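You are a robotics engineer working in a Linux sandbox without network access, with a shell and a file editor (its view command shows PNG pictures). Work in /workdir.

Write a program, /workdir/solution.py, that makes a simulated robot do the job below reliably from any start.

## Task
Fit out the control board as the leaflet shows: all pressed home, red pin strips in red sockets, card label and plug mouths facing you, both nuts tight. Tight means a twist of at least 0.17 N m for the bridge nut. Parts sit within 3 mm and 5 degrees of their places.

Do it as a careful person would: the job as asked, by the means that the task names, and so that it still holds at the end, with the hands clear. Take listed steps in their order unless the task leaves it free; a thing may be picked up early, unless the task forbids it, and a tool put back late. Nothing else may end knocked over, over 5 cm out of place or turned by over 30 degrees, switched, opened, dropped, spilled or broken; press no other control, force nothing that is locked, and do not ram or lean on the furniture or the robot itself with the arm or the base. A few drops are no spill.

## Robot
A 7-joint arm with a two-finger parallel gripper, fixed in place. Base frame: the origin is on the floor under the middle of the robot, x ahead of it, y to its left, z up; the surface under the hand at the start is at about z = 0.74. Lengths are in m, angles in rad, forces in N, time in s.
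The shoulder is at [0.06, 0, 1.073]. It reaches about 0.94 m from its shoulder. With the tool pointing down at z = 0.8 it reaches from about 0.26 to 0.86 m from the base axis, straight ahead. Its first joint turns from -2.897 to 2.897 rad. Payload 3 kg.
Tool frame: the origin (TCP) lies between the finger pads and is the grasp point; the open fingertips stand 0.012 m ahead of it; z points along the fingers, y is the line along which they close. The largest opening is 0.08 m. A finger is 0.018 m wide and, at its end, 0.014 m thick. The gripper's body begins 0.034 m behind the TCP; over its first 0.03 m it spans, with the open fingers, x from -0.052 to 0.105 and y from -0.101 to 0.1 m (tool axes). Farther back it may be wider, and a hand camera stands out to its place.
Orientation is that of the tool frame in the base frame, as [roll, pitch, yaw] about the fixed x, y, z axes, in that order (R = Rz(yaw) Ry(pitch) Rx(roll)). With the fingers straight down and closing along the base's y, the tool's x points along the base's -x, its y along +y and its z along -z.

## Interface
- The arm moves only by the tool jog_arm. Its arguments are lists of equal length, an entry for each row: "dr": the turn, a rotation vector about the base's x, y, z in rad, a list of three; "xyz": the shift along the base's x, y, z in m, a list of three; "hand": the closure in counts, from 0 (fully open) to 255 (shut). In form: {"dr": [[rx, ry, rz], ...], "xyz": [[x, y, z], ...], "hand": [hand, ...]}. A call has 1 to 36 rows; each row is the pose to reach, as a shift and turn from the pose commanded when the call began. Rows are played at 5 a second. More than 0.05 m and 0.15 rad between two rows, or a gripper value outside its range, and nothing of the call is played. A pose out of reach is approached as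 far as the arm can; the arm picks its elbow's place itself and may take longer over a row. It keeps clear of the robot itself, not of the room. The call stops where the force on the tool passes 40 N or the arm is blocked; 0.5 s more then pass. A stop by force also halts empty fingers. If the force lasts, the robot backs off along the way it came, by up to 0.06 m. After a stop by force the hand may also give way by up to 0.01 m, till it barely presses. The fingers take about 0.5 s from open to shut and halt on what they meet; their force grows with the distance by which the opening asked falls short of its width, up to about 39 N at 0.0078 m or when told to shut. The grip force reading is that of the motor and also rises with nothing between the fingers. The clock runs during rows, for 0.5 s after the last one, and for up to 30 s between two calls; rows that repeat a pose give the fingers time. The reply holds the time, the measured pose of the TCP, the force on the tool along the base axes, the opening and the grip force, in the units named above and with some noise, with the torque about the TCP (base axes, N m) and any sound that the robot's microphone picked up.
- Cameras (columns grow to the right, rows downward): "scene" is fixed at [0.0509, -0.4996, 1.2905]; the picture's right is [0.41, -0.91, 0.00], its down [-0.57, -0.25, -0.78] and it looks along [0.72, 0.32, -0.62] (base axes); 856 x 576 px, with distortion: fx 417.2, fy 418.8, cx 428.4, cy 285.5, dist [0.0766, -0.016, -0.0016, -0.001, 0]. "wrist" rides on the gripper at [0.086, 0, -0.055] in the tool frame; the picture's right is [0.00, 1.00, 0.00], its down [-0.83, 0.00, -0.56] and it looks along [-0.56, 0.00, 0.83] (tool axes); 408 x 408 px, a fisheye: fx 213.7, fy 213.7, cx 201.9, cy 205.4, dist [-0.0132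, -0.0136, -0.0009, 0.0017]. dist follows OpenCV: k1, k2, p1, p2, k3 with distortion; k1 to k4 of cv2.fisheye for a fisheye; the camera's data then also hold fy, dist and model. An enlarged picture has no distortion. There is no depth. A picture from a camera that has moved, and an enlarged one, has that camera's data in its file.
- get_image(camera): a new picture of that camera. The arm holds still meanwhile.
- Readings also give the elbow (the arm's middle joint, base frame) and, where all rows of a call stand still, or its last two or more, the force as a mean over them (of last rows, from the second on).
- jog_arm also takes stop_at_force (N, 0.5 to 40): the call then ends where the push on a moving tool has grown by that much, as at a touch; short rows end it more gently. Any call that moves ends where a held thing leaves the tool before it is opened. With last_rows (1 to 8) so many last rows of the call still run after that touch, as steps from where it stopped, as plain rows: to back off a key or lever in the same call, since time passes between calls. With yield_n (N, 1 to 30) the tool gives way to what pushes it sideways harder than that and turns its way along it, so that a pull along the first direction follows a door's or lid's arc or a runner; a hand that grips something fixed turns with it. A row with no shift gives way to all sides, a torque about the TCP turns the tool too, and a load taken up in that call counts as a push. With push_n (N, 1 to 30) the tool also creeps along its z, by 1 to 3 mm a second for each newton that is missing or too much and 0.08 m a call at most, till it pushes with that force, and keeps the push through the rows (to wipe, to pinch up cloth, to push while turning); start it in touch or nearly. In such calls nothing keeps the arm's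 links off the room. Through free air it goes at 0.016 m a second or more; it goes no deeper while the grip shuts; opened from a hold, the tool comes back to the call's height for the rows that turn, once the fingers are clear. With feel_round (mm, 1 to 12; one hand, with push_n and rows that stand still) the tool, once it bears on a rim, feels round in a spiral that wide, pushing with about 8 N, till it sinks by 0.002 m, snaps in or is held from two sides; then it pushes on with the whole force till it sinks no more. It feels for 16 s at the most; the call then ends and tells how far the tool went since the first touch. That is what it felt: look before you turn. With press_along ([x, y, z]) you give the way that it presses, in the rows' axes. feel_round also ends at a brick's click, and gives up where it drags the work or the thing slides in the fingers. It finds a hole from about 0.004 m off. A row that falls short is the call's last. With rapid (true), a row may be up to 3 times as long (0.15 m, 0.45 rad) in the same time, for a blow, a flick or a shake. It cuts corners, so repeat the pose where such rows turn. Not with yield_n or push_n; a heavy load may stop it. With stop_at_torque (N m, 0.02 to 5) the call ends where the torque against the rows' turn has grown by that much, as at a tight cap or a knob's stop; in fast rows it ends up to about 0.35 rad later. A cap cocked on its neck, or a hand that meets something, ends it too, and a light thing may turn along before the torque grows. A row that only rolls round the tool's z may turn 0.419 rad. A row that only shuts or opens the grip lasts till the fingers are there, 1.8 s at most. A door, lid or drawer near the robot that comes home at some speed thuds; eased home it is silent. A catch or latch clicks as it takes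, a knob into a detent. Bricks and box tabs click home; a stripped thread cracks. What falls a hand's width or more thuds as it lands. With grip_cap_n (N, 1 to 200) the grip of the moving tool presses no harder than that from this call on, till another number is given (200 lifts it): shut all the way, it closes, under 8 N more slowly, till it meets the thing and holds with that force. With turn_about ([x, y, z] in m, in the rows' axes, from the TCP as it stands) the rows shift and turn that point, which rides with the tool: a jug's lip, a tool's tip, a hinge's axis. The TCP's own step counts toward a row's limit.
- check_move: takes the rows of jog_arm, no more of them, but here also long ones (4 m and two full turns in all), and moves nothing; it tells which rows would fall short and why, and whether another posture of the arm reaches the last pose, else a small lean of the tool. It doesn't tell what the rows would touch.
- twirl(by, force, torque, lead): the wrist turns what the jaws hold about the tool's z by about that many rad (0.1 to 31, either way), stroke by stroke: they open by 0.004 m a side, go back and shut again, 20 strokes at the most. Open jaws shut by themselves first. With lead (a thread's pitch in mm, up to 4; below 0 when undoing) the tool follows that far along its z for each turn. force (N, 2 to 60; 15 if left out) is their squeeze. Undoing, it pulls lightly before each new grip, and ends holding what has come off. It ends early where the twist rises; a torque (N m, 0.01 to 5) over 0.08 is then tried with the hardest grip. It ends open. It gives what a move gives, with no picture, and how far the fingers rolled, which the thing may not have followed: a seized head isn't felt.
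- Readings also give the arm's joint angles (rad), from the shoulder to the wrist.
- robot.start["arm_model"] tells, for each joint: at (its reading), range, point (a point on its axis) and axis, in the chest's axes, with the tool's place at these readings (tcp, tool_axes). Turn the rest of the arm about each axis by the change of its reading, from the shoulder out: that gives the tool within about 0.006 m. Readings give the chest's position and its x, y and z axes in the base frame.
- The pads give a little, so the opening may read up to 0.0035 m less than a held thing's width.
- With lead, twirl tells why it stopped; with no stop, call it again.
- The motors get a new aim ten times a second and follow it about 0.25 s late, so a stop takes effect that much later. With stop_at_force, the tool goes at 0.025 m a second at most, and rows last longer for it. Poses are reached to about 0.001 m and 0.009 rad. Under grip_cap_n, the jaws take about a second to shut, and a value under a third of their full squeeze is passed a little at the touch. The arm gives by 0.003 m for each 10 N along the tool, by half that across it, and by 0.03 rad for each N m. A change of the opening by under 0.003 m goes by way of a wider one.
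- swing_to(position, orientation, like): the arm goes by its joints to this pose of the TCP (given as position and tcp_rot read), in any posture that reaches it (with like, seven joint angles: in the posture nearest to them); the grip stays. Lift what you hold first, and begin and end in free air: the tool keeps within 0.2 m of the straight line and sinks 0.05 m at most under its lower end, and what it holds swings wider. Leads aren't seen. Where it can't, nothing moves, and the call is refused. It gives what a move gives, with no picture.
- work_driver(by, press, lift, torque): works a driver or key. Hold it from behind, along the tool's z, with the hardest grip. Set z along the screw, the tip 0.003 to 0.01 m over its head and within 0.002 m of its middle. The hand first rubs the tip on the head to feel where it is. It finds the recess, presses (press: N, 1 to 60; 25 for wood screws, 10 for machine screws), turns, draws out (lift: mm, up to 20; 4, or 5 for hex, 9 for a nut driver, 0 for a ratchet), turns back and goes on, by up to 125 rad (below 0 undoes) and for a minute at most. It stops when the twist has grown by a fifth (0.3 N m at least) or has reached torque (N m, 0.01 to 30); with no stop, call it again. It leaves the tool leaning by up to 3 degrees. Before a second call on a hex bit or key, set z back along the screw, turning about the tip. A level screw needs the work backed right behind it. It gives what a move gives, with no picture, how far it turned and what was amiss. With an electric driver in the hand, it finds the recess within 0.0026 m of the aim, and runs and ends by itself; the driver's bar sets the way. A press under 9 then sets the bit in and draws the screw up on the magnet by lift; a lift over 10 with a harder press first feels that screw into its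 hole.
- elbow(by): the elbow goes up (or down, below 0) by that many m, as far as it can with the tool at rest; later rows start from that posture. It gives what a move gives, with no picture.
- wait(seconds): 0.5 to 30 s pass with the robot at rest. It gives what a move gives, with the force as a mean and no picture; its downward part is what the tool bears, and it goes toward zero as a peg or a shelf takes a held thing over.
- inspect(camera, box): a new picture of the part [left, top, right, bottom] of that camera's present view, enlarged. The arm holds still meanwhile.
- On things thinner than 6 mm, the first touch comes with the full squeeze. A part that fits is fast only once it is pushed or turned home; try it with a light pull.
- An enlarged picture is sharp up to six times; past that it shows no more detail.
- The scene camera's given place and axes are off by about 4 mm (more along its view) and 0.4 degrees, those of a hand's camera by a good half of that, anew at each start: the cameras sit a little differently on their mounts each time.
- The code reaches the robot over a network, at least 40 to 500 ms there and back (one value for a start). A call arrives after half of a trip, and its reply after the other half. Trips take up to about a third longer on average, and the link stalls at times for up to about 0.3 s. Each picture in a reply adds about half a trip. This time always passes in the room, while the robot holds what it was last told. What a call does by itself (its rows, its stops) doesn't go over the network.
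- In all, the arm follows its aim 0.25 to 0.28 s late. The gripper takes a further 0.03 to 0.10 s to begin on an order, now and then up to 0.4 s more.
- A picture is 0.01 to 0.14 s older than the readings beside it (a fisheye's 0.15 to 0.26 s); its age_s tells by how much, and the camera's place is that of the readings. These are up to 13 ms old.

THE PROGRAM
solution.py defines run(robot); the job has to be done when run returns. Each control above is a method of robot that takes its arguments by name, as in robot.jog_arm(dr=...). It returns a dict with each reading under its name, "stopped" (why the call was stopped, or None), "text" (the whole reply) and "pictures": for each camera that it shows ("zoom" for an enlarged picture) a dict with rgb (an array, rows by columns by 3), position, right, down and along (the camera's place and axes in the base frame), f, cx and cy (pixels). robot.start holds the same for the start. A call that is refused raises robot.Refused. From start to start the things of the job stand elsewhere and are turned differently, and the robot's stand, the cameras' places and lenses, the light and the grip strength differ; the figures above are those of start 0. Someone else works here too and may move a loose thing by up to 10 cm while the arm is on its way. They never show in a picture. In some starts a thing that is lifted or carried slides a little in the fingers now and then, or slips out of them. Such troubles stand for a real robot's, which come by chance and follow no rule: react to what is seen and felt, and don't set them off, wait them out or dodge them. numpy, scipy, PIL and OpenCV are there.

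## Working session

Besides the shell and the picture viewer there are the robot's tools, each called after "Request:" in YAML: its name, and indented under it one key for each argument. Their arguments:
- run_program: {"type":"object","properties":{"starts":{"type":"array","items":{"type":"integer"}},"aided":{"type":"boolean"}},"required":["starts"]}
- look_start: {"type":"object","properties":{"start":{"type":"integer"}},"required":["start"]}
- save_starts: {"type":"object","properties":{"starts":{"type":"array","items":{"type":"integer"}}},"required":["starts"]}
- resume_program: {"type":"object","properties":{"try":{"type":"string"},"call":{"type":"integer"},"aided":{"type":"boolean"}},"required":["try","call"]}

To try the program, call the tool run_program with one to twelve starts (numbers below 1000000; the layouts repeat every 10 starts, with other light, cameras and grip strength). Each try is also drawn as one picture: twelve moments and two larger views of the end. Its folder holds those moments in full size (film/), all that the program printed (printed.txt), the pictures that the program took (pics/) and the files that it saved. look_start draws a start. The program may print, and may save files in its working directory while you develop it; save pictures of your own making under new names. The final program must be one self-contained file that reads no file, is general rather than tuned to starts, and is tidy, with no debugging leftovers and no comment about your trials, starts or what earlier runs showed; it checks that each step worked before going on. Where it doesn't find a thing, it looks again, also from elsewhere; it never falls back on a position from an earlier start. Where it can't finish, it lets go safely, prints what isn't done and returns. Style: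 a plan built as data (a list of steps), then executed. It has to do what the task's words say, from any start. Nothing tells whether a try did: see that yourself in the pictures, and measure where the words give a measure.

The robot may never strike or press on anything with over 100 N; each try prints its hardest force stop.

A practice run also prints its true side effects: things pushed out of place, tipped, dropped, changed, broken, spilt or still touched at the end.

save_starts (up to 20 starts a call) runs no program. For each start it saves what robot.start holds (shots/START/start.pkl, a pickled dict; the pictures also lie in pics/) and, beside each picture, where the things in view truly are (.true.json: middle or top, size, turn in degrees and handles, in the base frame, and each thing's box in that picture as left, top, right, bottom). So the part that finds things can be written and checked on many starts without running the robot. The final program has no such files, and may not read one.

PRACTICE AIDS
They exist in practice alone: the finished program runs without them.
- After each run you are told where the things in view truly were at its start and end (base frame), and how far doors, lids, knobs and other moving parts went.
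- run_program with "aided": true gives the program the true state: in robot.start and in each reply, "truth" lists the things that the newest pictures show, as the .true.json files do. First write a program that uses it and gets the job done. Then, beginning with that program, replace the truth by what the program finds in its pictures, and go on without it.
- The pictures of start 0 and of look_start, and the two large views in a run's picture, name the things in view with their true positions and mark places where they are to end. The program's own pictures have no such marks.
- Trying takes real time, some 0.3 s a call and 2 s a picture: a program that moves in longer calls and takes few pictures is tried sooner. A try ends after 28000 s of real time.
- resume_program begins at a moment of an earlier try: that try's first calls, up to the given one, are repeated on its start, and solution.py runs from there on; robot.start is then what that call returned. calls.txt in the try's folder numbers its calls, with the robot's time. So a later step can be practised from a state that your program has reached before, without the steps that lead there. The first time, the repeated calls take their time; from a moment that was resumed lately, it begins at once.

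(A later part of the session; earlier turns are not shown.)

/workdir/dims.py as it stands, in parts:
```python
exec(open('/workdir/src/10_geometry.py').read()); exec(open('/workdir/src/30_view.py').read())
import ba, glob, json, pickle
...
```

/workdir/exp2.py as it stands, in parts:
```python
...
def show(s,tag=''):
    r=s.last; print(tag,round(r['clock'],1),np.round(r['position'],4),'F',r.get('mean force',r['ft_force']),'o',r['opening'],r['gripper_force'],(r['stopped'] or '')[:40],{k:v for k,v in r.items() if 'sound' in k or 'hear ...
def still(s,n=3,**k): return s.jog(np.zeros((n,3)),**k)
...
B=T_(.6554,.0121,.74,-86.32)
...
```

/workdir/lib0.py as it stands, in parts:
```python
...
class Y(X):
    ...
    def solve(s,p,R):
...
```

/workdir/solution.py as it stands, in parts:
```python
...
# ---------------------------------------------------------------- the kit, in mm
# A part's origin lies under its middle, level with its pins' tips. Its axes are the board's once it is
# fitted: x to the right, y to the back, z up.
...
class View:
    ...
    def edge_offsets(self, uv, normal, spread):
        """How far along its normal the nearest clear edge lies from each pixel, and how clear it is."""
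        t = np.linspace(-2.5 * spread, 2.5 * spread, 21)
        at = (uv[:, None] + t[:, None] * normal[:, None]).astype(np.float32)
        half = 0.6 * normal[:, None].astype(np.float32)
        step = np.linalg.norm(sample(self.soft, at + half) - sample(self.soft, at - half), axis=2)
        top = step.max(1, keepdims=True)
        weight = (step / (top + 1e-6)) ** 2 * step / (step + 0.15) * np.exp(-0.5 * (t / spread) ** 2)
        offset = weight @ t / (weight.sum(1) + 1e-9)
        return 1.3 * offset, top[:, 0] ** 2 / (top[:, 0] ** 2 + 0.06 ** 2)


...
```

View /tmp/a.png

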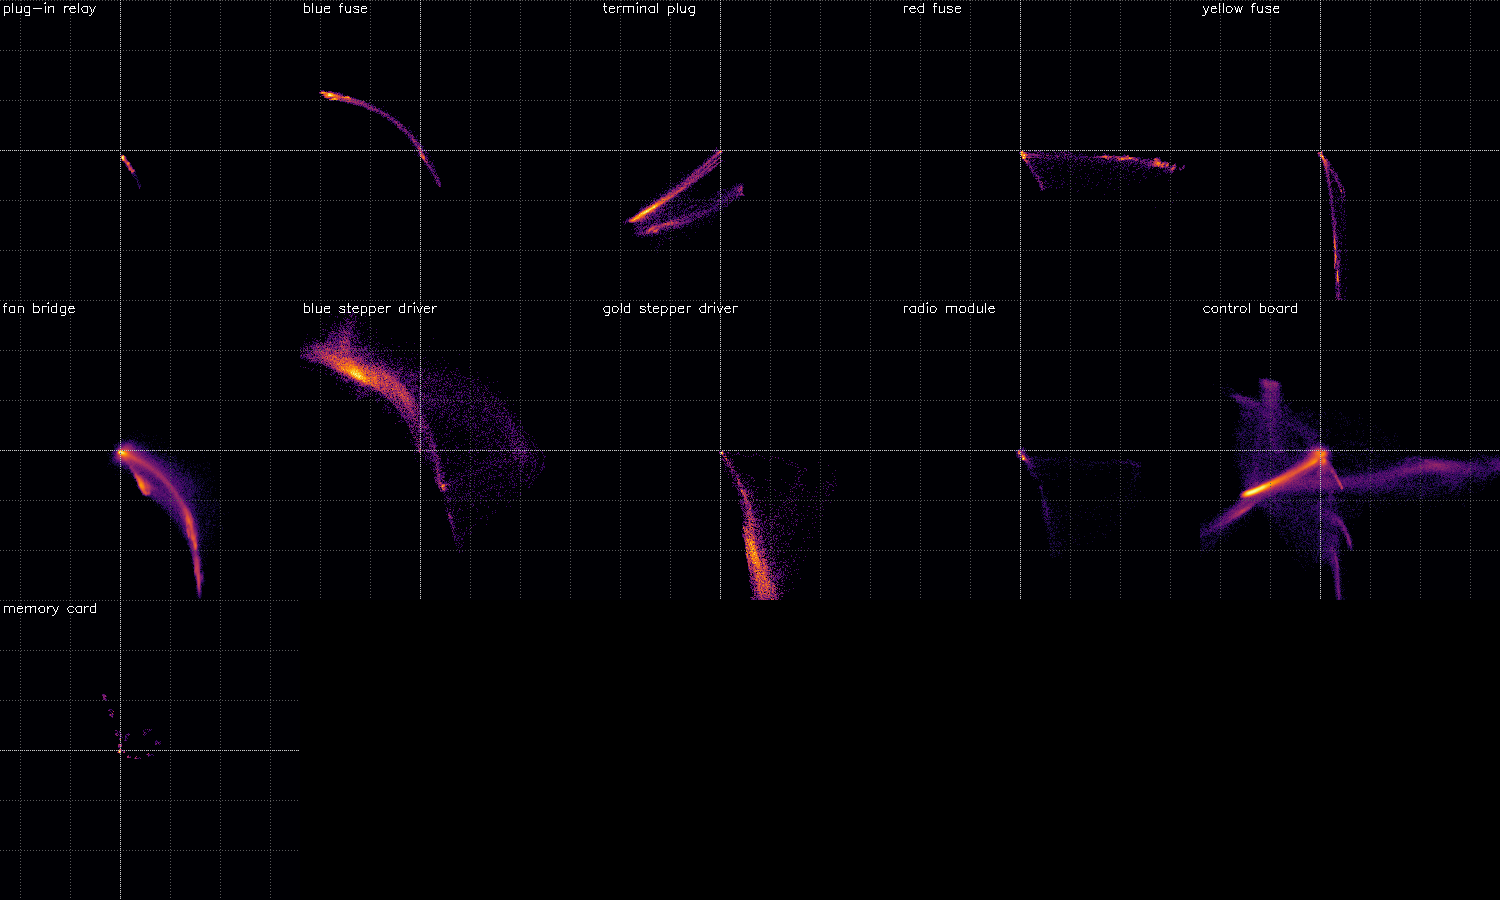

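```bash
cd /workdir && mkdir -p old && cp src/*.py old/ && sed -i 's#/workdir/src/#/workdir/old/#g' dims.py && cat > src/10_geometry.py <<'E'
"""Fits out the control board as its leaflet shows.

The job is a list of steps (PLAN). Things are found with the wrist camera by fitting box models of the kit to
enlarged pictures; grasps and paths are checked against a height map of everything seen.
"""
import itertools
from dataclasses import dataclass, field
from functools import cached_property

import cv2
import numpy as np
from scipy import sparse
from scipy.optimize import linear_sum_assignment
from scipy.spatial.transform import Rotation

MM = 0.001
UP = np.array([0.0, 0.0, 1.0])
SIDES = (-1, 1)


class Trouble(Exception):
    """A step went wrong in a way that a fresh look may mend."""


# ---------------------------------------------------------------- rigid motions

def pose(R=None, p=(0, 0, 0)):
    T = np.eye(4)
    T[:3, 3] = p
    if R is not None:
        T[:3, :3] = R
    return T


def turn(axis, degrees):
    i, j = {"x": (1, 2), "y": (2, 0), "z": (0, 1)}[axis]
    R, angle = np.eye(3), np.radians(degrees)
    R[i, i] = R[j, j] = np.cos(angle)
    R[j, i], R[i, j] = np.sin(angle), -np.sin(angle)
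    return R


def inverse(T):
    return pose(T[:3, :3].T, -T[:3, :3].T @ T[:3, 3])


def apply(T, points):
    return np.asarray(points) @ T[:3, :3].T + T[:3, 3]


def shifted(T, by):
    return pose(T[:3, :3], T[:3, 3] + by)


def turned(T, R, about):
    return pose(R @ T[:3, :3], about + R @ (T[:3, 3] - about))


def norm(v):
    return np.linalg.norm(v, axis=-1)


def unit(v):
    return v / (norm(v)[..., None] + 1e-12)


def rotvec(R):
    return Rotation.from_matrix(R).as_rotvec()


def rotmat(v):
    return Rotation.from_rotvec(v).as_matrix()


def degrees_between(a, b):
    return np.degrees(np.arccos(np.clip(unit(a) @ unit(b), -1, 1)))


def degrees_apart(A, B):
    return np.degrees(np.arccos(np.clip(((A[:3, :3] * B[:3, :3]).sum() - 1) / 2, -1, 1)))


def least_turn(a, b):
    return rotmat(unit(np.cross(a, b)) * np.radians(degrees_between(a, b)))


def heading(v):
    return np.degrees(np.arctan2(v[1], v[0]))


def bearing(degrees):
    return turn("z", degrees)[:, 0]


def wrapped(degrees, period=360):
    return (degrees + period / 2) % period - period / 2


def ramp(x, zero, one):
    return np.clip((x - zero) / (one - zero), 0, 1)


def blend(A, B, share):
    R = rotmat(share * rotvec(B[:3, :3] @ A[:3, :3].T)) @ A[:3, :3]
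    return pose(R, A[:3, 3] + share * (B[:3, 3] - A[:3, 3]))


# ---------------------------------------------------------------- shapes

COLOURS = ["blue", "purple", "red", "green", "yellow", "orange", "black", "white", "grey", "metal", "wood", "any"]


@dataclass
class Solid:
    """A box or an upright cylinder; flat ones are prints."""
    colour: str
    lo: np.ndarray
    hi: np.ndarray
    bevel: float = 0.0
    round: bool = False

    @cached_property
    def corners(self):
        if not self.round:
            return np.array(list(itertools.product(*zip(self.lo, self.hi))))
        middle, radius = (self.lo + self.hi) / 2 * [1, 1, 0], (self.hi[0] - self.lo[0]) / 2
        return np.array([middle + radius * bearing(a) + z * UP
                         for a in range(0, 360, 30) for z in (self.lo[2], self.hi[2])])


def box(colour, x, y, wide, deep, z0, z1, bevel=0.0):
    return Solid(colour, np.array([x - wide / 2, y - deep / 2, z0]) * MM,
                 np.array([x + wide / 2, y + deep / 2, z1]) * MM, bevel * MM)


def disc(colour, x, y, diameter, z0, z1):
    solid = box(colour, x, y, diameter, diameter, z0, z1)
    solid.round = True
    return solid


def spaced(a, b, step):
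    n = max(1, round((b - a) / step))
    return a + (np.arange(n) + 0.5) * (b - a) / n


def box_edges(solid, step):
    """Rows of: point on the bevel's axis, tangent, and the normals of the two faces that meet there."""
    lo, hi, eye = solid.lo + solid.bevel, solid.hi - solid.bevel, np.eye(3)
    for a in range(3):
        b, c = (a + 1) % 3, (a + 2) % 3
        if hi[a] - lo[a] < 0.9 * MM:
            continue
        for sb, sc, t in itertools.product(SIDES, SIDES, spaced(lo[a], hi[a], step)):
            if hi[2] == lo[2] and (eye[b] * sb + eye[c] * sc)[2] < 0:
                continue
            p = np.where(eye[b] * sb + eye[c] * sc > 0, hi, lo)
            p[a] = t
            yield p, eye[a], eye[b] * sb, eye[c] * sc


def disc_edges(solid, step):
    middle, radius = (solid.lo + solid.hi) / 2, (solid.hi[0] - solid.lo[0]) / 2
    n = int(np.clip(2 * np.pi * radius / step, 12, 48))
    for angle in np.arange(n) * 360 / n:
        out, along = bearing(angle), bearing(angle + 90)
        rim = middle * [1, 1, 0] + radius * out
        yield rim + UP * solid.hi[2], along, out, UP
        if solid.hi[2] - solid.lo[2] > 0.9 * MM:
            yield rim + UP * solid.lo[2], along, out, -UP
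            for z in spaced(solid.lo[2], solid.hi[2], step):
                yield rim + UP * z, UP, bearing(angle - 180 / n), bearing(angle + 180 / n)


def surface(solid, step):
    """Rows of: point on the surface, normal times the area it stands for."""
    middle, half = (solid.lo + solid.hi) / 2, (solid.hi - solid.lo) / 2
    for a, side in itertools.product(range(3), SIDES):
        b, c = (a + 1) % 3, (a + 2) % 3
        if min(half[b], half[c]) < 0.3 * MM:
            continue
        grid = list(itertools.product(spaced(-half[b], half[b], step), spaced(-half[c], half[c], step)))
        for u, v in grid:
            d, normal = np.zeros(3), np.eye(3)[a] * side
            d[[a, b, c]] = side * half[a], u, v
            if solid.round and a < 2:
                normal = unit(d * [1, 1, 0])
                d = normal * half[0] + UP * d[2]
            if not solid.round or np.hypot(d[0], d[1]) <= half[0] * 1.001:
                yield middle + d, normal * 4 * half[b] * half[c] / len(grid)


def shell(solid, step):
    """Points all over a solid, its edges and corners included."""
    axes = [np.linspace(a, b, int(np.ceil((b - a) / step)) + 1) for a, b in zip(solid.lo, solid.hi)]
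    points = np.stack(np.meshgrid(*axes), -1).reshape(-1, 3)
    points = points[((points == solid.lo) | (points == solid.hi)).any(1)]
    if solid.round:
        out = (points - (solid.lo + solid.hi) / 2) * [1, 1, 0]
        points = points - out + unit(out) * np.abs(out).max(1, keepdims=True)
    return points


def blocked(points, eye, lo, hi):
    """Which points are hidden from the eye by one of the boxes lo..hi."""
    if not len(points) or not len(lo):
        return np.zeros(len(points), bool)
    ray = eye - points
    rate = (1 / np.where(np.abs(ray) < 1e-9, 1e-9, ray)).astype(np.float32)
    start = points.astype(np.float32)
    enter, leave = np.zeros((len(points), len(lo)), np.float32), np.ones((len(points), len(lo)), np.float32)
    for k in range(3):
        a = (lo[:, k].astype(np.float32) - start[:, k, None]) * rate[:, k, None]
        b = (hi[:, k].astype(np.float32) - start[:, k, None]) * rate[:, k, None]
        enter, leave = np.maximum(enter, np.minimum(a, b)), np.minimum(leave, np.maximum(a, b))
    return (enter < leave).any(axis=1)


class Shape:
    """Solids in one frame, with sample points on their edges and faces."""

    def __init__(self, solids, step):
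        self.solids, self.step = solids, step
        self.corners = np.vstack([s.corners for s in solids])
        self.middle = (self.corners.min(0) + self.corners.max(0)) / 2
        self.radius = norm(self.corners - self.middle).max()
        thick = [s for s in solids if (s.hi - s.lo > 0.5 * MM).all()]
        inset = [np.r_[(s.hi - s.lo)[:2] * 0.146, 0] if s.round else np.full(3, 0.3 * s.bevel) for s in thick]
        inset = np.array(inset) + 0.05 * MM
        self.core = np.array([s.lo for s in thick]) + inset, np.array([s.hi for s in thick]) - inset
        edges = [list((disc_edges if s.round else box_edges)(s, step)) for s in solids]
        owner = np.repeat(np.arange(len(solids)), [len(e) for e in edges])
        self.edge, self.tangent, self.normal_a, self.normal_b = np.array(sum(edges, [])).transpose(1, 0, 2)
        self.bevel = np.array([s.bevel for s in solids])[owner, None]
        self.smooth = (self.normal_a * self.normal_b).sum(1) > 0.5
        self.fine = np.array([np.sort(s.hi - s.lo)[1] < MM for s in solids])[owner]
        faces = [list(surface(s, 1.3 * step)) for s in solids]
        self.skin_colour = np.repeat([COLOURS.index(s.colour) for s in solids], [len(f) for f in faces])
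        self.skin, self.skin_area = np.array(sum(faces, [])).transpose(1, 0, 2)
        for k, solid in enumerate(solids):
            if (solid.hi - solid.lo).min() < 0.5 * MM:
                under = ((self.skin > solid.lo - 0.2 * MM) & (self.skin < solid.hi + 0.2 * MM)).all(1)
                self.skin_colour[under] = COLOURS.index(solid.colour)

    @cached_property
    def cloud(self):
        return np.vstack([shell(s, self.step) for s in self.solids])

    def edges_seen(self, eye, among=True):
        """The edge samples that show from the eye (in the shape's frame): indices, places and worth."""
        ray = eye - self.edge
        a, b = (self.normal_a * ray).sum(1) > 0, (self.normal_b * ray).sum(1) > 0
        index = np.flatnonzero(np.where(self.smooth, a != b, a | b) & among)
        crease = unit(self.normal_a[index] + self.normal_b[index])
        across = np.cross(self.tangent[index], unit(ray[index]))
        side = unit(across) * np.sign((across * crease).sum(1))[:, None]
        rim = (a != b)[index]
        points = self.edge[index] + self.bevel[index] * np.where(rim[:, None], side, crease)
        worth = norm(across) * np.where(rim, 1, 0.6) * np.where(self.fine[index], 0.4, 1)
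        clear = ~blocked(points, eye, *self.core)
        return index[clear], points[clear], worth[clear]

    def skin_seen(self, eye, among=True):
        """The face samples that show from the eye: indices and the areas that they cover in its view."""
        area = (self.skin_area * unit(eye - self.skin)).sum(1)
        index = np.flatnonzero((area > 0.12 * norm(self.skin_area)) & among)
        index = index[~blocked(self.skin[index] + 0.1 * MM * unit(self.skin_area[index]), eye, *self.core)]
        return index, area[index]
E
cat > src/20_models.py <<'E'


# ---------------------------------------------------------------- the kit, in mm
# A part's origin lies under its middle, level with its pins' tips. Its axes are the board's once it is
# fitted: x to the right, y to the back, z up. The board's and the trays' origins lie on the table.

DRIVER_ROW, FUSE_ROW, PLUG_ROW = 40, -4, -46
COLUMNS = (-90, -56, -22)
POST, SHOULDER, STUD = 106, 43.6, 60
TRAY_FLOOR, HOLDER_TOP = 4, 12.5
LEAFLET_LEAN = 28.7


def pin_strips(row):
    strips = [box("red", 0, row, 20.25, 2.65, 6.1, 8.9), box("black", 0, -row, 20.25, 2.65, 6.1, 8.9)]
    return strips + [box("any", 2.54 * (k - 3.5), s * row, 0.7, 0.7, 0, 6.1) for k in range(8) for s in SIDES]


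def driver(colour):
    sink = [box(colour, 0, 0, 13.95, 11.95, 10.4, 12.6)]
    sink += [box(colour, 3.145 * k, 0, 1.4, 11.95, 12.6, 21.9) for k in range(-2, 3)]
    return sink + [box("any", 0, 0, 20.3, 12.5, 8.9, 10.4)] + pin_strips(6.35)


def fuse(colour):
    body = [box(colour, 0, 0, 18.2, 4.5, 6.2, 16.5, 0.4), box(colour, 0, 0, 19.1, 5.4, 16.5, 18.4, 0.3)]
    return body + [box("metal", 4.6 * s, 0, 5, 1, 0, 6.2) for s in SIDES]


def plug():
    solids = [box("green", 0, 0, 16.6, 13, 8, 23, 0.8), box("green", 0, 0, 14, 7, 0, 8, 0.5)]
    for s in SIDES:
        solids += [disc("metal", 3.8 * s, 0, 3.35, 23, 23.35), box("black", 3.8 * s, -6.55, 5, 0.1, 11.5, 17.5)]
    return solids


def relay():
    blades = [box("metal", 5 * s, 4.5 * t, 5, 0.8, 0, 7.6) for s in SIDES for t in SIDES]
    return [box("white", 0, 0, 23, 16, 7.6, 29.6, 0.8)] + blades


def radio():
    return [box("metal", 0, 0, 18, 14, 10.4, 16.35, 0.4), box("black", 0, 0, 26, 18, 8.9, 10.4)] + pin_strips(8.9)


def card():
    label = [box("metal", 0, -1.1, 20, 0.1, 19.7, 30.2), box("red", 0, -1.1, 20, 0.1, 15, 19.7)]
    return [box("blue", 0, 0, 24, 2.1, 0, 32, 0.2)] + label


def stick():
    return [box("purple", 0, 0, 15.8, 7.9, 6, 38.3, 1.6), box("metal", 0, 0, 8.4, 2.4, 0, 6)]


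def nut():
    return [disc("metal", 0, 0, 23.2, 4, 13.9), disc("metal", 0, 0, 12, 0, 4), disc("any", 0, 0, 6.6, 13.9, 13.9)]


def bridge():
    solids = [box("orange", 0, 0, 232, 44, 0, 4.3)]
    for s in SIDES:
        solids += [box("black", 45 * s, 0, 39.7, 39.7, 4.3, 14.4), disc("any", POST * s, 0, 6.2, 4.3, 4.3)]
    return solids


def board():
    solids = [box("green", 0, 0, 230, 135, 2, 13.1), box("black", 30, -2, 19.65, 19.65, 13.1, 14.5),
              box("metal", 94, -46, 12.15, 6.1, 13.1, 20.5), box("metal", 88, -2, 27.8, 5.8, 13.1, 24.9)]
    for s, strip in zip(SIDES, ("black", "red")):
        solids += [box("black", 0, 76.5 * s, 249.5, 2.6, 0, 16.8), box("black", 123.45 * s, 0, 2.6, 150.4, 0, 16.8),
                   disc("yellow", POST * s, DRIVER_ROW, 10.7, 13.1, SHOULDER),
                   disc("yellow", POST * s, DRIVER_ROW, 4.5, SHOULDER, STUD),
                   box("black", 16, -44 + 4.5 * s, 18.5, 4.3, 13.1, 22.1),
                   box(strip, 55, -42 + 9 * s, 22, 4.76, 13.1, 21.6)]
        solids += [box(strip, x, DRIVER_ROW + 6.35 * s, 22.15, 4.72, 13.1, 21.75) for x in range(-75, 76, 30)]
    for x in range(-75, 76, 30):
        solids += [box("white", x, 63.1, 13, 5.1, 13.1, 20.5),
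                   box("blue" if x < 30 else "yellow", x, 56, 18.35, 4.55, 13.1, 13.1)]
    for x, colour in zip(COLUMNS, ("red", "blue", "yellow")):
        solids += [box("black", x, FUSE_ROW, 18.05, 4.63, 13.1, 22), box(colour, x, FUSE_ROW, 26.4, 9.4, 13.1, 13.1),
                   box("green", x, PLUG_ROW, 17.8, 10.8, 13.1, 22)]
    return solids


def tray(holders, rails=()):
    solids = [box("grey", 0, 0, 244, 244, 0, TRAY_FLOOR)]
    for s in SIDES:
        solids += [box("grey", 0, 123.5 * s, 250, 3, 0, 10.5, 1), box("grey", 123.5 * s, 0, 3, 244, 0, 10.5, 1)]
    for x, y, wide, deep, top in holders:
        solids += [box("grey", x, y, wide, deep, TRAY_FLOOR, top), box("any", x, y, wide - 4.3, deep - 4.4, top, top)]
    return solids + [box("grey", x, -70, 8, 52, TRAY_FLOOR, 14) for x in rails]


DRIVER_HOLDERS = [(x, y + 6.35 * s, 24, 6.9, HOLDER_TOP) for x in (-75, 0, 75) for y in (80, 10) for s in SIDES]
FUSE_HOLDERS = [(x, 80, 20.1, 6.8, HOLDER_TOP) for x in (-90, -30, 30)]
CARD_HOLDER, STICK_HOLDER = (30, -70, 30, 8, 16), (88, -70, 14.2, 8.2, 11.2)
OTHER_HOLDERS = [(x, 5, 19.8, 12.9, HOLDER_TOP) for x in (-90, -30, 30)]
OTHER_HOLDERS += [(x, -70 + row * s, wide, 6.9, HOLDER_TOP) for x, row, wide in ((-90, 4.5, 21), (-30, 9, 24)) for s in SIDES]


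@dataclass(eq=False)
class Kind:
    name: str
    solids: list
    grip: Solid = None          # where the pads close on it
    reach: float = 0            # how far down the fingertips come when it is taken from above
    handed: bool = False        # whether its front differs from its back
    holders: list = ()          # where it can be stood up, if it can't stand on the table
    step: float = 1.5

    @cached_property
    def shape(self):
        return Shape(self.solids, self.step * MM)

    @cached_property
    def sketches(self):
        return Sketches(self.shape)

    @property
    def round(self):
        return self.solids[0].round


def grip(wide, deep, z0, z1):
    return box("any", 0, 0, wide, deep, z0, z1)


BLUE_DRIVER = Kind("blue driver", driver("blue"), grip(13.95, 11.95, 10.4, 21.9), 11, True)
GOLD_DRIVER = Kind("gold driver", driver("yellow"), grip(13.95, 11.95, 10.4, 21.9), 11, True)
FUSES = [Kind(colour + " fuse", fuse(colour), grip(18.2, 4.5, 6.2, 18.4), 9.5, holders=FUSE_HOLDERS)
         for colour in ("red", "blue", "yellow")]
PLUG = Kind("plug", plug(), grip(16.6, 13, 8, 23), 10.5, True)
RELAY = Kind("relay", relay(), grip(23, 16, 7.6, 29.6), 15)
RADIO = Kind("radio module", radio(), grip(18, 14, 10.4, 16.35), 11, True)
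CARD = Kind("memory card", card(), grip(24, 2.1, 10, 32), 19, True, [CARD_HOLDER])
STICK = Kind("memory stick", stick(), grip(15.8, 7.9, 6, 38.3), 22, holders=[STICK_HOLDER])
NUT = Kind("nut", nut(), disc("any", 0, 0, 23.2, 4, 13.9), 5)
BRIDGE = Kind("fan bridge", bridge(), grip(40, 44, 0, 4.3), -4, step=3)
BOARD = Kind("board", board(), step=2.5)
DRIVER_TRAY = Kind("driver tray", tray(DRIVER_HOLDERS, (-75, 75)), step=2.5)
FITTINGS_TRAY = Kind("fittings tray", tray(FUSE_HOLDERS + OTHER_HOLDERS + [CARD_HOLDER, STICK_HOLDER]), step=2.5)
LEAFLET = Kind("leaflet", [box("any", 0, 1, 420, 2, 0, 295)], step=8)
LEAFLET_FOOT = Kind("leaflet's foot", [box("any", 0, 95, 420, 194, 0, 6)], step=20)


@dataclass(eq=False)
class Thing:
    kind: Kind
    T: np.ndarray
    exact: bool = False         # whether its pose comes from a close look
    views: list = field(default_factory=list)

    @property
    def middle(self):
        return apply(self.T, self.kind.shape.middle)

    @property
    def tilt(self):
        return degrees_between(self.T[:3, 2], UP)


# The hand in the tool's frame, in mm.

def span(x, y, z):
    return Solid("any", np.array([min(x), min(y), min(z)]) * MM, np.array([max(x), max(y), max(z)]) * MM)


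FINGERTIP = 12 * MM
PAD = span((-9, 9), (0, 14.5), (-6, 12))
FINGER = [PAD, span((-10.5, 10.5), (8, 21), (-14, -4)), span((-10.5, 10.5), (8, 28), (-34, -12))]
PALM = span((-21, 21), (-102, 102), (-100, -34))
HAND = [PALM, span((-53, -20), (-16, 16), (-95, -47)), span((70, 104), (-15, 15), (-90, -56.5)),
        span((20, 75), (-8, 8), (-100, -62))]
WRIST = span((-52, 52), (-90, 52), (-260, -100))
E
cat > src/30_view.py <<'E'


# ---------------------------------------------------------------- pictures

WOOD_TINT = np.array([0.21, -0.38])


def sample(image, at):
    at = np.asarray(at, np.float32)
    return cv2.remap(image, at[..., 0], at[..., 1], cv2.INTER_LINEAR, borderMode=cv2.BORDER_REPLICATE)


def tints(rgb):
    """Log ratios of red and blue to green."""
    level = np.log(rgb.astype(np.float32) + 6)
    return level[..., [0, 2]] - level[..., 1:2]


def colour_maps(rgb, cast, usual):
    """How well each pixel agrees with each of the COLOURS, from 0 to 255; usual is the picture's brightness."""
    a, b = np.moveaxis(tints(rgb) - cast.astype(np.float32), -1, 0)
    hue, strength = np.degrees(np.arctan2(b, a)), np.hypot(a, b)
    light = rgb.max(-1).astype(np.float32) / np.float32(usual)

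    def hued(start, end, least):
        return ramp((end - start) / 2 - np.abs(wrapped(hue - (start + end) / 2)), -5, 5) * ramp(strength, least - 0.1, least + 0.1)

    plain = ramp(strength, 0.32, 0.2)
    maps = dict(
        blue=hued(88, 172, 0.3), purple=hued(22, 82, 0.35), red=hued(-32, 22, 0.5), green=hued(190, 252, 0.3),
        yellow=hued(-100, -60, 0.8) * ramp(a, 0.7, 0.55), orange=hued(-70, -35, 0.85) * ramp(a, 0.5, 0.62),
        black=ramp(light, 0.55, 0.3) * ramp(strength, 0.9, 0.6),
        white=ramp(strength, 0.4, 0.28) * ramp(light, 0.3, 0.5) * (0.55 + 0.45 * ramp(light, 1.0, 1.3)),
        grey=plain * ramp(light, 0.25, 0.4), metal=(0.4 + 0.6 * plain) * ramp(strength, 1.0, 0.7) * ramp(light, 0.15, 0.35),
        wood=hued(-76, -46, 0.26) * ramp(strength, 0.95, 0.75) * ramp(light, 0.25, 0.4), any=np.full_like(a, 0.5))
    return np.stack([maps[name] * 255 for name in COLOURS], -1).astype(np.uint8)


class Camera:
    """What has been learnt about the wrist camera."""

    def __init__(self):
        self.error = np.zeros(7)    # of its mounting: turn, shift, and share of the focal length
        self.cast = np.zeros(2)


class View:
    """An undistorted picture with its camera's pose and the hand that stood in front of it."""

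    def __init__(self, picture, camera, tool, opening):
        self.rgb, self.camera, self.given_f = picture["rgb"], camera, picture["f"]
        axes = Rotation.from_matrix(np.stack([picture[k] for k in ("right", "down", "along")], 1)).as_matrix()
        self.given, self.centre = pose(axes, picture["position"]), np.array([picture["cx"], picture["cy"]])
        self.usual = max(np.median(self.rgb.max(-1)), 70)
        self.tool, self.hand = tool, hand_screen(opening)
        self.correct()

    def correct(self):
        error = self.camera.error
        self.frame, self.f = self.given @ pose(rotmat(error[:3]), error[3:6]), self.given_f * (1 + error[6])
        self.eye = self.frame[:3, 3]

    @cached_property
    def soft(self):
        return cv2.GaussianBlur(np.log(self.rgb.astype(np.float32) + 25), (0, 0), 0.8)

    @cached_property
    def colours(self):
        return colour_maps(cv2.GaussianBlur(self.rgb, (0, 0), 0.7), self.camera.cast, self.usual)

    def pixels(self, points):
        q = (points - self.eye) @ self.frame[:3, :3]
        return q[..., :2] / np.maximum(q[..., 2:], 1e-3) * self.f + self.centre

    def rays(self, pixels):
        flat = (np.asarray(pixels, float) - self.centre) / self.f
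        return unit(np.concatenate([flat, np.ones_like(flat[..., :1])], -1) @ self.frame[:3, :3].T)

    def on_plane(self, pixels, z):
        ray = self.rays(pixels)
        return self.eye + ray * ((z - self.eye[2]) / np.minimum(ray[..., 2:], -1e-3))

    def scale(self, point):
        """Pixels to the metre at that point."""
        return self.f / max((point - self.eye) @ self.frame[:3, 2], 0.01)

    def inside(self, points, border=3):
        uv = self.pixels(points)
        return ((uv > border) & (uv < np.array(self.rgb.shape[1::-1]) - 1 - border)).all(-1)

    def shows(self, points, screens=()):
        """Which points are in the picture and behind neither the hand nor the screens (pose, lo, hi)."""
        seen = self.inside(points)
        for T, lo, hi in [(self.tool, *self.hand), *screens]:
            back = inverse(T)
            seen[seen] = ~blocked(apply(back, points[seen]), apply(back, self.eye), lo, hi)
        return seen

    def edge_offsets(self, uv, normal, spread):
        """How far along its normal the nearest clear edge lies from each pixel, and how clear it is."""
        t = np.linspace(-2.5 * spread, 2.5 * spread, 21)
        at = (uv[:, None] + t[:, None] * normal[:, None]).astype(np.float32)
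        half = max(0.6, spread / 6) * normal[:, None].astype(np.float32)
        step = norm(sample(self.soft, at + half) - sample(self.soft, at - half))
        top = step.max(1, keepdims=True)
        weight = (step / (top + 1e-6)) ** 2 * step / (step + 0.15) * np.exp(-0.5 * (t / spread) ** 2)
        offset = weight @ t / (weight.sum(1) + 1e-9)
        return 1.3 * offset, top[:, 0] ** 2 / (top[:, 0] ** 2 + 0.06 ** 2)

    def edge_match(self, uv, normal, slack):
        """From 0 to 1: whether an edge that runs the right way passes within slack of each pixel."""
        at = uv[:, None] + np.linspace(-slack, slack, 5)[:, None] * normal[:, None]
        steps = [norm(sample(self.soft, at + d[:, None]) - sample(self.soft, at - d[:, None]))
                 for d in (normal, normal[:, ::-1] * [-1, 1])]
        clear = np.maximum(steps[0] - 1.5 * steps[1], 0).max(1)
        return clear ** 2 / (clear ** 2 + 0.05 ** 2)


def hand_screen(opening):
    """The boxes of the hand that can hide something from its camera, a little enlarged."""
    boxes = [(PALM.lo, PALM.hi + 2 * MM)]
    for solid, side in itertools.product(FINGER, SIDES):
        ends = (np.array([solid.lo - 0.5 * MM, solid.hi + MM]) + [0, opening / 2, 0]) * [1, side, 1]
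        boxes.append((ends.min(0), ends.max(0)))
    return tuple(np.array(boxes).transpose(1, 0, 2))


def without_fisheye(picture, f=200, size=560):
    lens = np.array([[picture["f"], 0, picture["cx"]], [0, picture["fy"], picture["cy"]], [0, 0, 1]])
    pinhole = np.array([[f, 0, size / 2], [0, f, size / 2], [0, 0, 1]])
    maps = cv2.fisheye.initUndistortRectifyMap(lens, np.array(picture["dist"], float), np.eye(3), pinhole,
                                               (size, size), cv2.CV_32FC1)
    return dict(picture, rgb=cv2.remap(picture["rgb"], *maps, cv2.INTER_LINEAR), f=f, cx=size / 2, cy=size / 2)


# ---------------------------------------------------------------- fitting shapes to pictures

ROUGH = np.array([1.8, 1.6, 1.4, 1.2, 1.0, 0.8, 0.6, 0.45]) * MM
FINE = np.array([0.6, 0.45, 0.35, 0.25, 0.2, 0.15]) * MM
FREE = np.array([0.3, 0.3, 0.3, 0.01, 0.01, 0.01])
ON_TABLE = np.array([1e-6, 1e-6, 0.3, 0.02, 0.02, 1e-7])


def outline(shape, T, view, screens=()):
    """Visible edge samples: world points, pixels, picture normals, pixels moved per metre, and worth."""
    index, local, worth = shape.edges_seen(apply(inverse(T), view.eye), view.inside(apply(T, shape.edge)))
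    points = apply(T, local)
    seen = view.shows(points, screens)
    index, points = index[seen], points[seen]
    uv = view.pixels(points)
    along = unit(view.pixels(points + 1e-4 * shape.tangent[index] @ T[:3, :3].T) - uv)
    normal = along[:, ::-1] * [-1, 1]
    depth = (points - view.eye) @ view.frame[:3, 2]
    lean = -(normal * (uv - view.centre)).sum(1) / view.f
    rate = np.c_[normal, lean] @ view.frame[:3, :3].T * (view.f / depth)[:, None]
    return points, uv, normal, rate, worth[seen]


def edge_terms(shape, T, view, spread, screens=()):
    """Linearised edge errors: points, pixels per metre, offsets in pixels and robust weights."""
    points, uv, normal, rate, worth = outline(shape, T, view, screens)
    if not len(points):
        return points, rate, np.zeros(0), np.zeros(0)
    spread = max(1.2, spread * view.scale(points.mean(0)))
    offset, clear = view.edge_offsets(uv, normal, spread)
    return points, rate, offset, worth * clear / (1 + (offset / (1.2 * spread)) ** 2)


def stepped(T, about, step):
    return shifted(turned(T, rotmat(step[:3]), about), step[3:6])


def fit(shape, T, views, spreads, give=FREE, axes=np.eye(3), screens=(), anchor=None):
    """Move a shape onto the edges in the views. Springs tie it to the anchor: give is their play in turn and shift."""
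    anchor = T if anchor is None else anchor
    frame = np.kron(np.eye(2), axes)
    spring = frame @ np.diag(1 / np.asarray(give) ** 2) @ frame.T
    for spread in spreads:
        middle = apply(T, shape.middle)
        stretch = np.r_[rotvec(T[:3, :3] @ anchor[:3, :3].T), middle - apply(anchor, shape.middle)]
        normal, pull = spring.copy(), -spring @ stretch
        for view in views:
            points, rate, offset, weight = edge_terms(shape, T, view, spread, screens)
            J = np.c_[np.cross(points - middle, rate), rate]
            normal, pull = normal + J.T @ (J * weight[:, None]), pull + J.T @ (weight * offset)
        T = stepped(T, middle, np.linalg.solve(normal, pull))
    return T


def fit_camera(camera, shape, T, views, spreads):
    """Fit the camera's mounting errors along with the pose of a level shape."""
    spring = np.diag(1 / np.array([1e-6, 1e-6, 0.3, 0.02, 0.02, 0.002] + [0.003] * 3 + [0.002] * 3 + [0.003]) ** 2)
    for spread in spreads:
        middle = apply(T, shape.middle)
        normal, pull = spring.copy(), -spring @ np.r_[np.zeros(6), camera.error]
        for view in views:
            points, rate, offset, weight = edge_terms(shape, T, view, spread)
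            q, a = (points - view.eye) @ view.frame[:3, :3], rate @ view.frame[:3, :3]
            J = np.c_[np.cross(points - middle, rate), rate, -np.cross(q, a), -a, (a * q)[:, :2].sum(1)]
            normal, pull = normal + J.T @ (J * weight[:, None]), pull + J.T @ (weight * offset)
        step = np.linalg.solve(normal, pull)
        T, camera.error = stepped(T, middle, step[:6]), camera.error + step[6:]
        for view in views:
            view.correct()
    return T


EDGE_PAR, AREA_WORTH = 0.45, 0.5


@dataclass
class Match:
    """How well a shape at a pose agrees with some views."""
    T: np.ndarray
    score: float    # grows with all that it explains, in mm of edge
    edges: float    # share of its edges that were found
    colour: float   # share of its faces that have the right colour
    length: float   # mm of edge that were in view

    @property
    def good(self):
        return self.edges > 0.55 and self.colour > 0.6 and self.length > 30


def match(shape, T, views, screens=()):
    length = found = area = right = 1e-9
    for view in views:
        points, uv, normal, _, worth = outline(shape, T, view, screens)
        if not len(points):
            continue
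        worth = worth * shape.step / MM
        length += worth.sum()
        found += worth @ view.edge_match(uv, normal, max(0.7, 0.25 * MM * view.scale(points.mean(0))))
        skin = apply(T, shape.skin)
        telling = view.inside(skin) & (shape.skin_colour != COLOURS.index("any"))
        index, size = shape.skin_seen(apply(inverse(T), view.eye), telling)
        seen = view.shows(skin[index], screens)
        u, v = np.round(view.pixels(skin[index[seen]])).astype(int).T
        area += size[seen].sum() / MM ** 2
        right += size[seen] @ view.colours[v, u, shape.skin_colour[index[seen]]] / 255 / MM ** 2
    return Match(T, found - EDGE_PAR * length + AREA_WORTH * (right - area / 2), found / length, right / area, length)


# ---------------------------------------------------------------- searching for a part in any attitude

CELL, SPAN, SHIFT, BINS, SPINS = 1.2 * MM, 19, 9, 8, 30
SIDE = 2 * SPAN + 1


def sphere(n):
    z, angle = 1 - (2 * np.arange(n) + 1) / n, np.arange(n) * np.pi * (3 - np.sqrt(5))
    return np.c_[np.sqrt(1 - z * z) * np.cos(angle), np.sqrt(1 - z * z) * np.sin(angle), z]


def facing(along):
    """Camera axes (right, down, along) that look along a direction."""
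    right = unit(np.cross(along, UP if abs(along[2]) < 0.99 else np.array([1.0, 0, 0])))
    return np.c_[right, np.cross(along, right), along]


LOOKS = np.array([facing(d) for d in sphere(220)])
ATTITUDES = np.array([look @ turn("z", 360 * k / SPINS) for look in LOOKS for k in range(SPINS)])


def nearest_attitude(frames):
    look = (frames[:, :, 2] @ LOOKS[:, :, 2].T).argmax(1)
    spin = np.arctan2((frames[:, :, 0] * LOOKS[look, :, 1]).sum(1), (frames[:, :, 0] * LOOKS[look, :, 0]).sum(1))
    return look * SPINS + np.round(spin * SPINS / (2 * np.pi)).astype(int) % SPINS


def thinned(weight, n):
    """Indices of n samples drawn evenly by weight, and the weight that each then stands for."""
    return np.searchsorted(np.cumsum(weight), (np.arange(n) + 0.5) / n * weight.sum()), weight.sum() / n


class Sketches:
    """A shape's edges and colours from all ATTITUDES, as rows of a matrix over the cells of a Patch."""

    def __init__(self, shape, edges=56, faces=40):
        cells, weights = [], []
        for k, look in enumerate(LOOKS):
            eye, frames = shape.middle - 0.25 * look[:, 2], ATTITUDES[k * SPINS:(k + 1) * SPINS, :, :2]
            index, points, worth = shape.edges_seen(eye)
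            pick, length = thinned(worth * shape.step / MM, edges)
            tangent = shape.tangent[index[pick]] @ frames
            channel = np.round(np.arctan2(tangent[..., 0], -tangent[..., 1]) * BINS / np.pi).astype(int) % BINS
            index, area = shape.skin_seen(eye)
            spot, area = thinned(area / MM ** 2, faces)
            channel = np.c_[channel, np.tile(BINS + shape.skin_colour[index[spot]], (SPINS, 1))]
            at = (np.r_[points[pick], shape.skin[index[spot]]] - shape.middle) @ frames / CELL
            at = np.clip(np.round(at).astype(int), -SPAN, SPAN) + SPAN
            cells.append((channel * SIDE + at[..., 1]) * SIDE + at[..., 0])
            weights.append(np.tile(np.r_[np.full(edges, length), np.full(faces, AREA_WORTH * area)], SPINS))
        cells = np.vstack(cells).astype(np.int32)
        self.matrix = sparse.csr_matrix(
            (np.concatenate(weights).astype(np.float32), cells.ravel(), np.arange(len(cells) + 1) * cells.shape[1]),
            shape=(len(cells), (BINS + len(COLOURS)) * SIDE * SIDE))


class Patch:
    """The surroundings of a point in a view: what each cell says for an edge of each direction, and for each colour."""

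    def __init__(self, view, point):
        self.eye, self.point, self.axes = view.eye, point, facing(unit(point - view.eye))
        n = SIDE + 2 * SHIFT

        def spots(per_cell):
            t = (np.arange(n * per_cell) - (n * per_cell - 1) / 2) * CELL / per_cell
            return point + np.stack(np.meshgrid(t, t), -1) @ self.axes[:, :2].T

        def shrunk(image, per_cell):
            return cv2.resize(image, (n * per_cell, n * per_cell), interpolation=cv2.INTER_AREA)

        rgb = shrunk(sample(view.rgb, view.pixels(spots(6))), 3)
        level = cv2.GaussianBlur(np.log(rgb.astype(np.float32) + 25), (0, 0), 0.7)
        gy, gx = np.gradient(level, axis=(0, 1))
        maps = []
        for angle in np.arange(BINS) * np.pi / BINS:
            c, s = np.float32(np.cos(angle)), np.float32(np.sin(angle))
            clear = np.maximum(norm(c * gx + s * gy) - norm(c * gy - s * gx), 0)
            clear = cv2.dilate(clear ** 2 / (clear ** 2 + 0.035 ** 2), np.ones((3, 3)))
            maps.append(shrunk(cv2.GaussianBlur(clear, (0, 0), 1.2), 1) - 0.35)
        colours = colour_maps(rgb, view.camera.cast, view.usual)
        maps += [shrunk(colours[..., k].astype(np.float32), 1) / 255 - 0.5 for k in range(len(COLOURS))]
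        maps = np.array(maps) * view.shows(spots(1).reshape(-1, 3)).reshape(n, n)
        windows = np.lib.stride_tricks.sliding_window_view(maps, (2 * SHIFT + 1,) * 2, axis=(1, 2))
        self.windows = windows.reshape(-1, (2 * SHIFT + 1) ** 2)

    def rate(self, sketches):
        """Each sketch's best score, and the ray on which the shape's middle then lies."""
        scores = sketches.matrix @ self.windows
        down, right = np.divmod(scores.argmax(1), 2 * SHIFT + 1)
        at = self.point + (np.c_[right, down] - SHIFT) * CELL @ self.axes[:, :2].T
        return scores.max(1), unit(at - self.eye)


def alike(kind, A, B, degrees):
    """Whether two attitudes of a kind differ by less than that, front and back being taken as the same."""
    if kind.round:
        return degrees_between(A[:3, 2], B[:3, 2]) < degrees
    return min(degrees_apart(A, B), degrees_apart(A, B[:3, :3] * [-1, -1, 1])) < degrees


def guesses(kind, patches, floor, count):
    """The likeliest poses of a kind in the patches, with their scores; floor is the height that it may rest on."""
    rated = [patch.rate(kind.sketches) for patch in patches]
    turns = patches[0].axes @ ATTITUDES.transpose(0, 2, 1)
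    picks = [nearest_attitude(turns.transpose(0, 2, 1) @ patch.axes) for patch in patches]
    total = sum(scores[pick] for (scores, _), pick in zip(rated, picks))
    found = []
    for k in np.argsort(-total)[:400]:
        R = turns[k]
        if any(alike(kind, R, T, 22) for T, _ in found):
            continue
        height = floor - ((kind.shape.corners - kind.shape.middle) @ R[2]).min()
        normal, pull = 0.05 * np.outer(UP, UP), 0.05 * height * UP
        for patch, (_, rays), pick in zip(patches, rated, picks):
            across = np.eye(3) - np.outer(rays[pick[k]], rays[pick[k]])
            normal, pull = normal + across, pull + across @ patch.eye
        found.append((pose(R, np.linalg.solve(normal, pull) - R @ kind.shape.middle), total[k]))
        if len(found) == count:
            break
    return found


def reversed_pose(T):
    return T @ pose(turn("z", 180))


def best_match(kind, starts, views, screens, give=FREE):
    """Refine each starting pose and keep the one that explains the views best, the right way round."""
    def either_way(T):
        poses = (T, reversed_pose(T)) if kind.handed else (T,)
        return max((match(kind.shape, P, views, screens) for P in poses), key=lambda m: m.score)

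    rough = sorted((either_way(fit(kind.shape, T, views, ROUGH, give, screens=screens)) for T in starts),
                   key=lambda m: -m.score)
    return max((either_way(fit(kind.shape, m.T, views, FINE, give, screens=screens)) for m in rough[:2]),
               key=lambda m: m.score)
E
cat > off.py <<'E'
"""offline helpers on the real modules"""
import glob,pickle,time,sys,os
for f in sorted(glob.glob('/workdir/src/[0-9]*.py')): exec(compile(open(f).read(),f,'exec'))
def load(n,cam):
    d=pickle.load(open(n+'.pkl','rb')); d['rgb']=cv2.imread(n+'.png')[:,:,::-1].copy()
    if d.get('model')=='fisheye': d=without_fisheye(d)
    v=View(d,cam,pose(d['tcp'][1],d['tcp'][0]),d['opening']); v.d=d; v.name=n; return v
def draw(v,items,k=1.0,g=0.7,crop=None,size=200):
    im=(255*(v.rgb/255.)**g).astype(np.uint8); o=np.zeros(2)
    if crop is not None:
        c=v.pixels(crop[0]); h=crop[1]*v.scale(crop[0]); k=size/(2*h); o=c-h
        im=cv2.warpAffine(im,np.array([[k,0,-k*o[0]],[0,k,-k*o[1]]]),(size,size),flags=cv2.INTER_CUBIC)
    else: im=cv2.warpAffine(im,np.array([[k,0,0],[0,k,0]],float),(int(im.shape[1]*k),int(im.shape[0]*k)),flags=cv2.INTER_CUBIC)
    for sh,T in items:
        for u in outline(sh,T,v)[1]: cv2.circle(im,tuple(np.round((u-o)*k*16).astype(int)),9,(255,0,255),-1,cv2.LINE_AA,4)
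    return im[::-1,::-1].copy()
def label(im,t):
    for i,l in enumerate(t.split('\n')): cv2.putText(im,l,(2,11+12*i),0,.38,(0,0,0),3); cv2.putText(im,l,(2,11+12*i),0,.38,(255,255,0),1)
    return im
def tile(ims,cols,name='/tmp/a.png'):
    ims=list(ims)
    while len(ims)%cols: ims.append(ims[0]*0)
    cv2.imwrite(name,np.vstack([np.hstack(ims[i:i+cols]) for i in range(0,len(ims),cols)])[:,:,::-1])
E
cat > /tmp/t1.py <<'E'
exec(open('/workdir/off.py').read())
cam=Camera(); cam.error=np.load('err0.npy'); cam.cast=np.array([.04,-.12])
ims=[]
for run,n,kind,p in(('004','blue',BLUE_DRIVER,(.473,.019,.751)),('004','gold',GOLD_DRIVER,(.433,.237,.751)),('004','fuse',FUSES[0],(.48,-.031,.742)),('005','plug',PLUG,(.556,-.205,.755)),('005','relay',RELAY,(.441,-.206,.755)),('005','radio',RADIO,(.523,.099,.748)),('006','nut',NUT,(.4785,-.222,.747)),('006','card',CARD,(.581,-.316,.76)),('006','usb',STICK,(.581,-.374,.765))):
    V=[load(f[:-4],cam) for f in sorted(glob.glob(f'runs/{run}_start0/{n}[0-9]*.png'))]
    t=time.time(); kind.sketches; t0=time.time()-t
    for pair in((1,2),(0,3)):
        W=[V[i] for i in pair]; t=time.time(); P=np.array(p)+[.004,-.003,0]
        G=guesses(kind,[Patch(v,P) for v in W],.7405,6); t1=time.time()-t
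        m=best_match(kind,[T for T,_ in G],W,()); t2=time.time()-t
        print(n,'%.2f %.2f %.2f'%(t0,t1,t2),[round(float(s)) for _,s in G],'score %.0f e %.2f c %.2f'%(m.score,m.edges,m.colour),np.round(m.T[:3,3],4),np.round(Rotation.from_matrix(m.T[:3,:3]).as_euler('xyz',degrees=True),1), round(m.score-match(kind.shape,reversed_pose(m.T),W).score))
        ims+=[draw(v,[(kind.shape,m.T)],crop=(P,.024),size=190) for v in W]
tile(ims,8)
E
python3 /tmp/t1.py
```

```text
Traceback (most recent call last):
  File "/tmp/t1.py", line 5, in <module>
    V=[load(f[:-4],cam) for f in sorted(glob.glob(f'runs/{run}_start0/{n}[0-9]*.png'))]
       ~~~~^^^^^^^^^^^^
  File "<string>", line 5, in load
FileNotFoundError: [Errno 2] No such file or directory: 'runs/004_start0/blue0.pkl'
```

View /tmp/a.png

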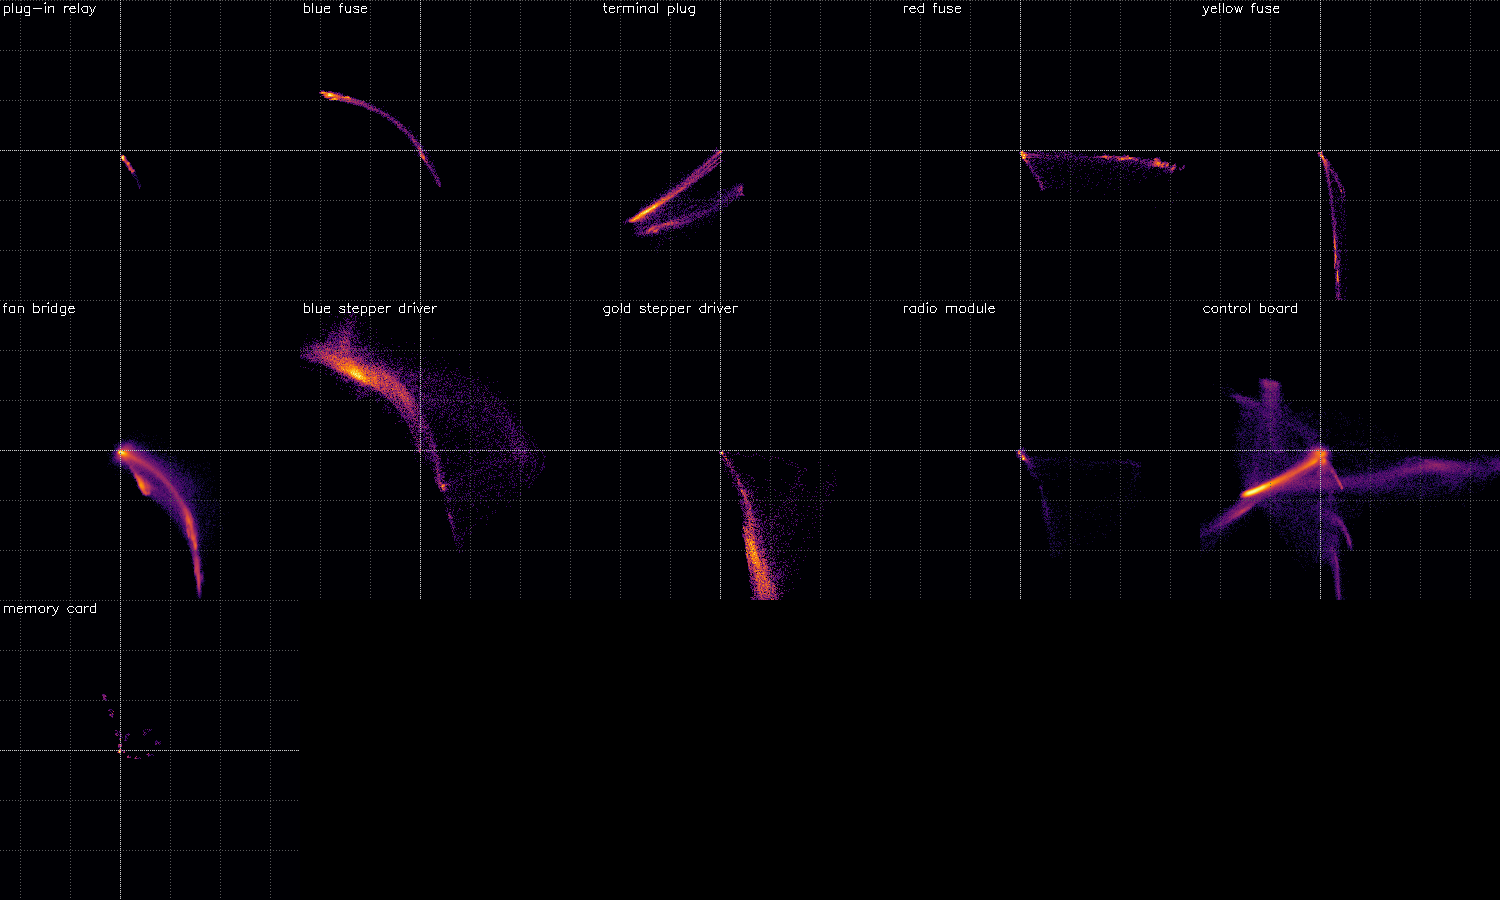

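```bash
cd /workdir && python3 - <<'E'
s=open('off.py').read()
s=s.replace("""    d=pickle.load(open(n+'.pkl','rb')); d['rgb']""","""    if os.path.exists(n+'.pkl'): d=pickle.load(open(n+'.pkl','rb'))
    else:
        import json; d={k:np.array(v) if isinstance(v,list) and k!='truth' else v for k,v in json.load(open(n+'.json')).items()}
    d.setdefault('tcp',(np.array([0,0,5.]),np.eye(3))); d.setdefault('opening',.08)
    d['rgb']""")
open('off.py','w').write(s)
E
python3 /tmp/t1.py
```

```text
blue 0.50 0.36 0.98 [507, 454, 429, 410, 407, 398] score 488 e 0.92 c 0.98 [0.473  0.0194 0.7409] [  0.3   0.2 152.5] 65
blue 0.50 0.30 0.99 [530, 470, 458, 444, 434, 414] score 429 e 0.94 c 0.92 [0.4728 0.0195 0.7413] [2.000e-01 1.000e-01 1.522e+02] 57
gold 0.56 0.33 1.02 [489, 360, 345, 344, 338, 319] score 407 e 0.94 c 0.89 [0.433  0.2371 0.7408] [-0.2  0.3 89.1] 45
gold 0.56 0.26 0.89 [462, 416, 385, 373, 369, 347] score 354 e 0.94 c 0.80 [0.4329 0.2384 0.7413] [ 0.  -2.7 89.2] 33
fuse 0.24 0.25 0.65 [245, 217, 214, 197, 193, 186] score 249 e 0.91 c 0.97 [ 0.4762 -0.0382  0.7425] [-87.6   0.1 -28.2] 0
fuse 0.24 0.33 0.65 [252, 234, 221, 214, 193, 188] score 253 e 0.97 c 0.91 [ 0.4762 -0.0382  0.7426] [-87.6  -0.1 -28.1] 0
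plug 0.26 0.26 0.63 [287, 235, 226, 205, 203, 194] score 305 e 0.96 c 0.97 [ 0.5563 -0.2042  0.7441] [-0.5 -0.5 88.7] 74
plug 0.26 0.30 0.66 [237, 214, 203, 195, 194, 193] score 251 e 0.96 c 0.95 [ 0.5559 -0.2041  0.7448] [ -0.2   1.6 -91.1] 12
relay 0.28 0.29 0.66 [195, 144, 139, 137, 136, 126] score 201 e 0.87 c 0.62 [ 0.4406 -0.2059  0.7411] [  -0.2    0.5 -110.6] 0
relay 0.28 0.28 0.64 [175, 152, 139, 138, 131, 128] score 185 e 0.92 c 0.68 [ 0.441  -0.205   0.7421] [-0.2 -0.5 69.9] 0
radio 0.47 0.30 0.81 [299, 255, 237, 219, 215, 211] score 316 e 0.93 c 0.81 [0.523  0.0999 0.7405] [  -0.5   -0.2 -159.4] 29Traceback (most recent call last):
  File "/tmp/t1.py", line 8, in <module>
    W=[V[i] for i in pair]; t=time.time(); P=np.array(p)+[.004,-.003,0]
       ~^^^
IndexError: list index out of range
```

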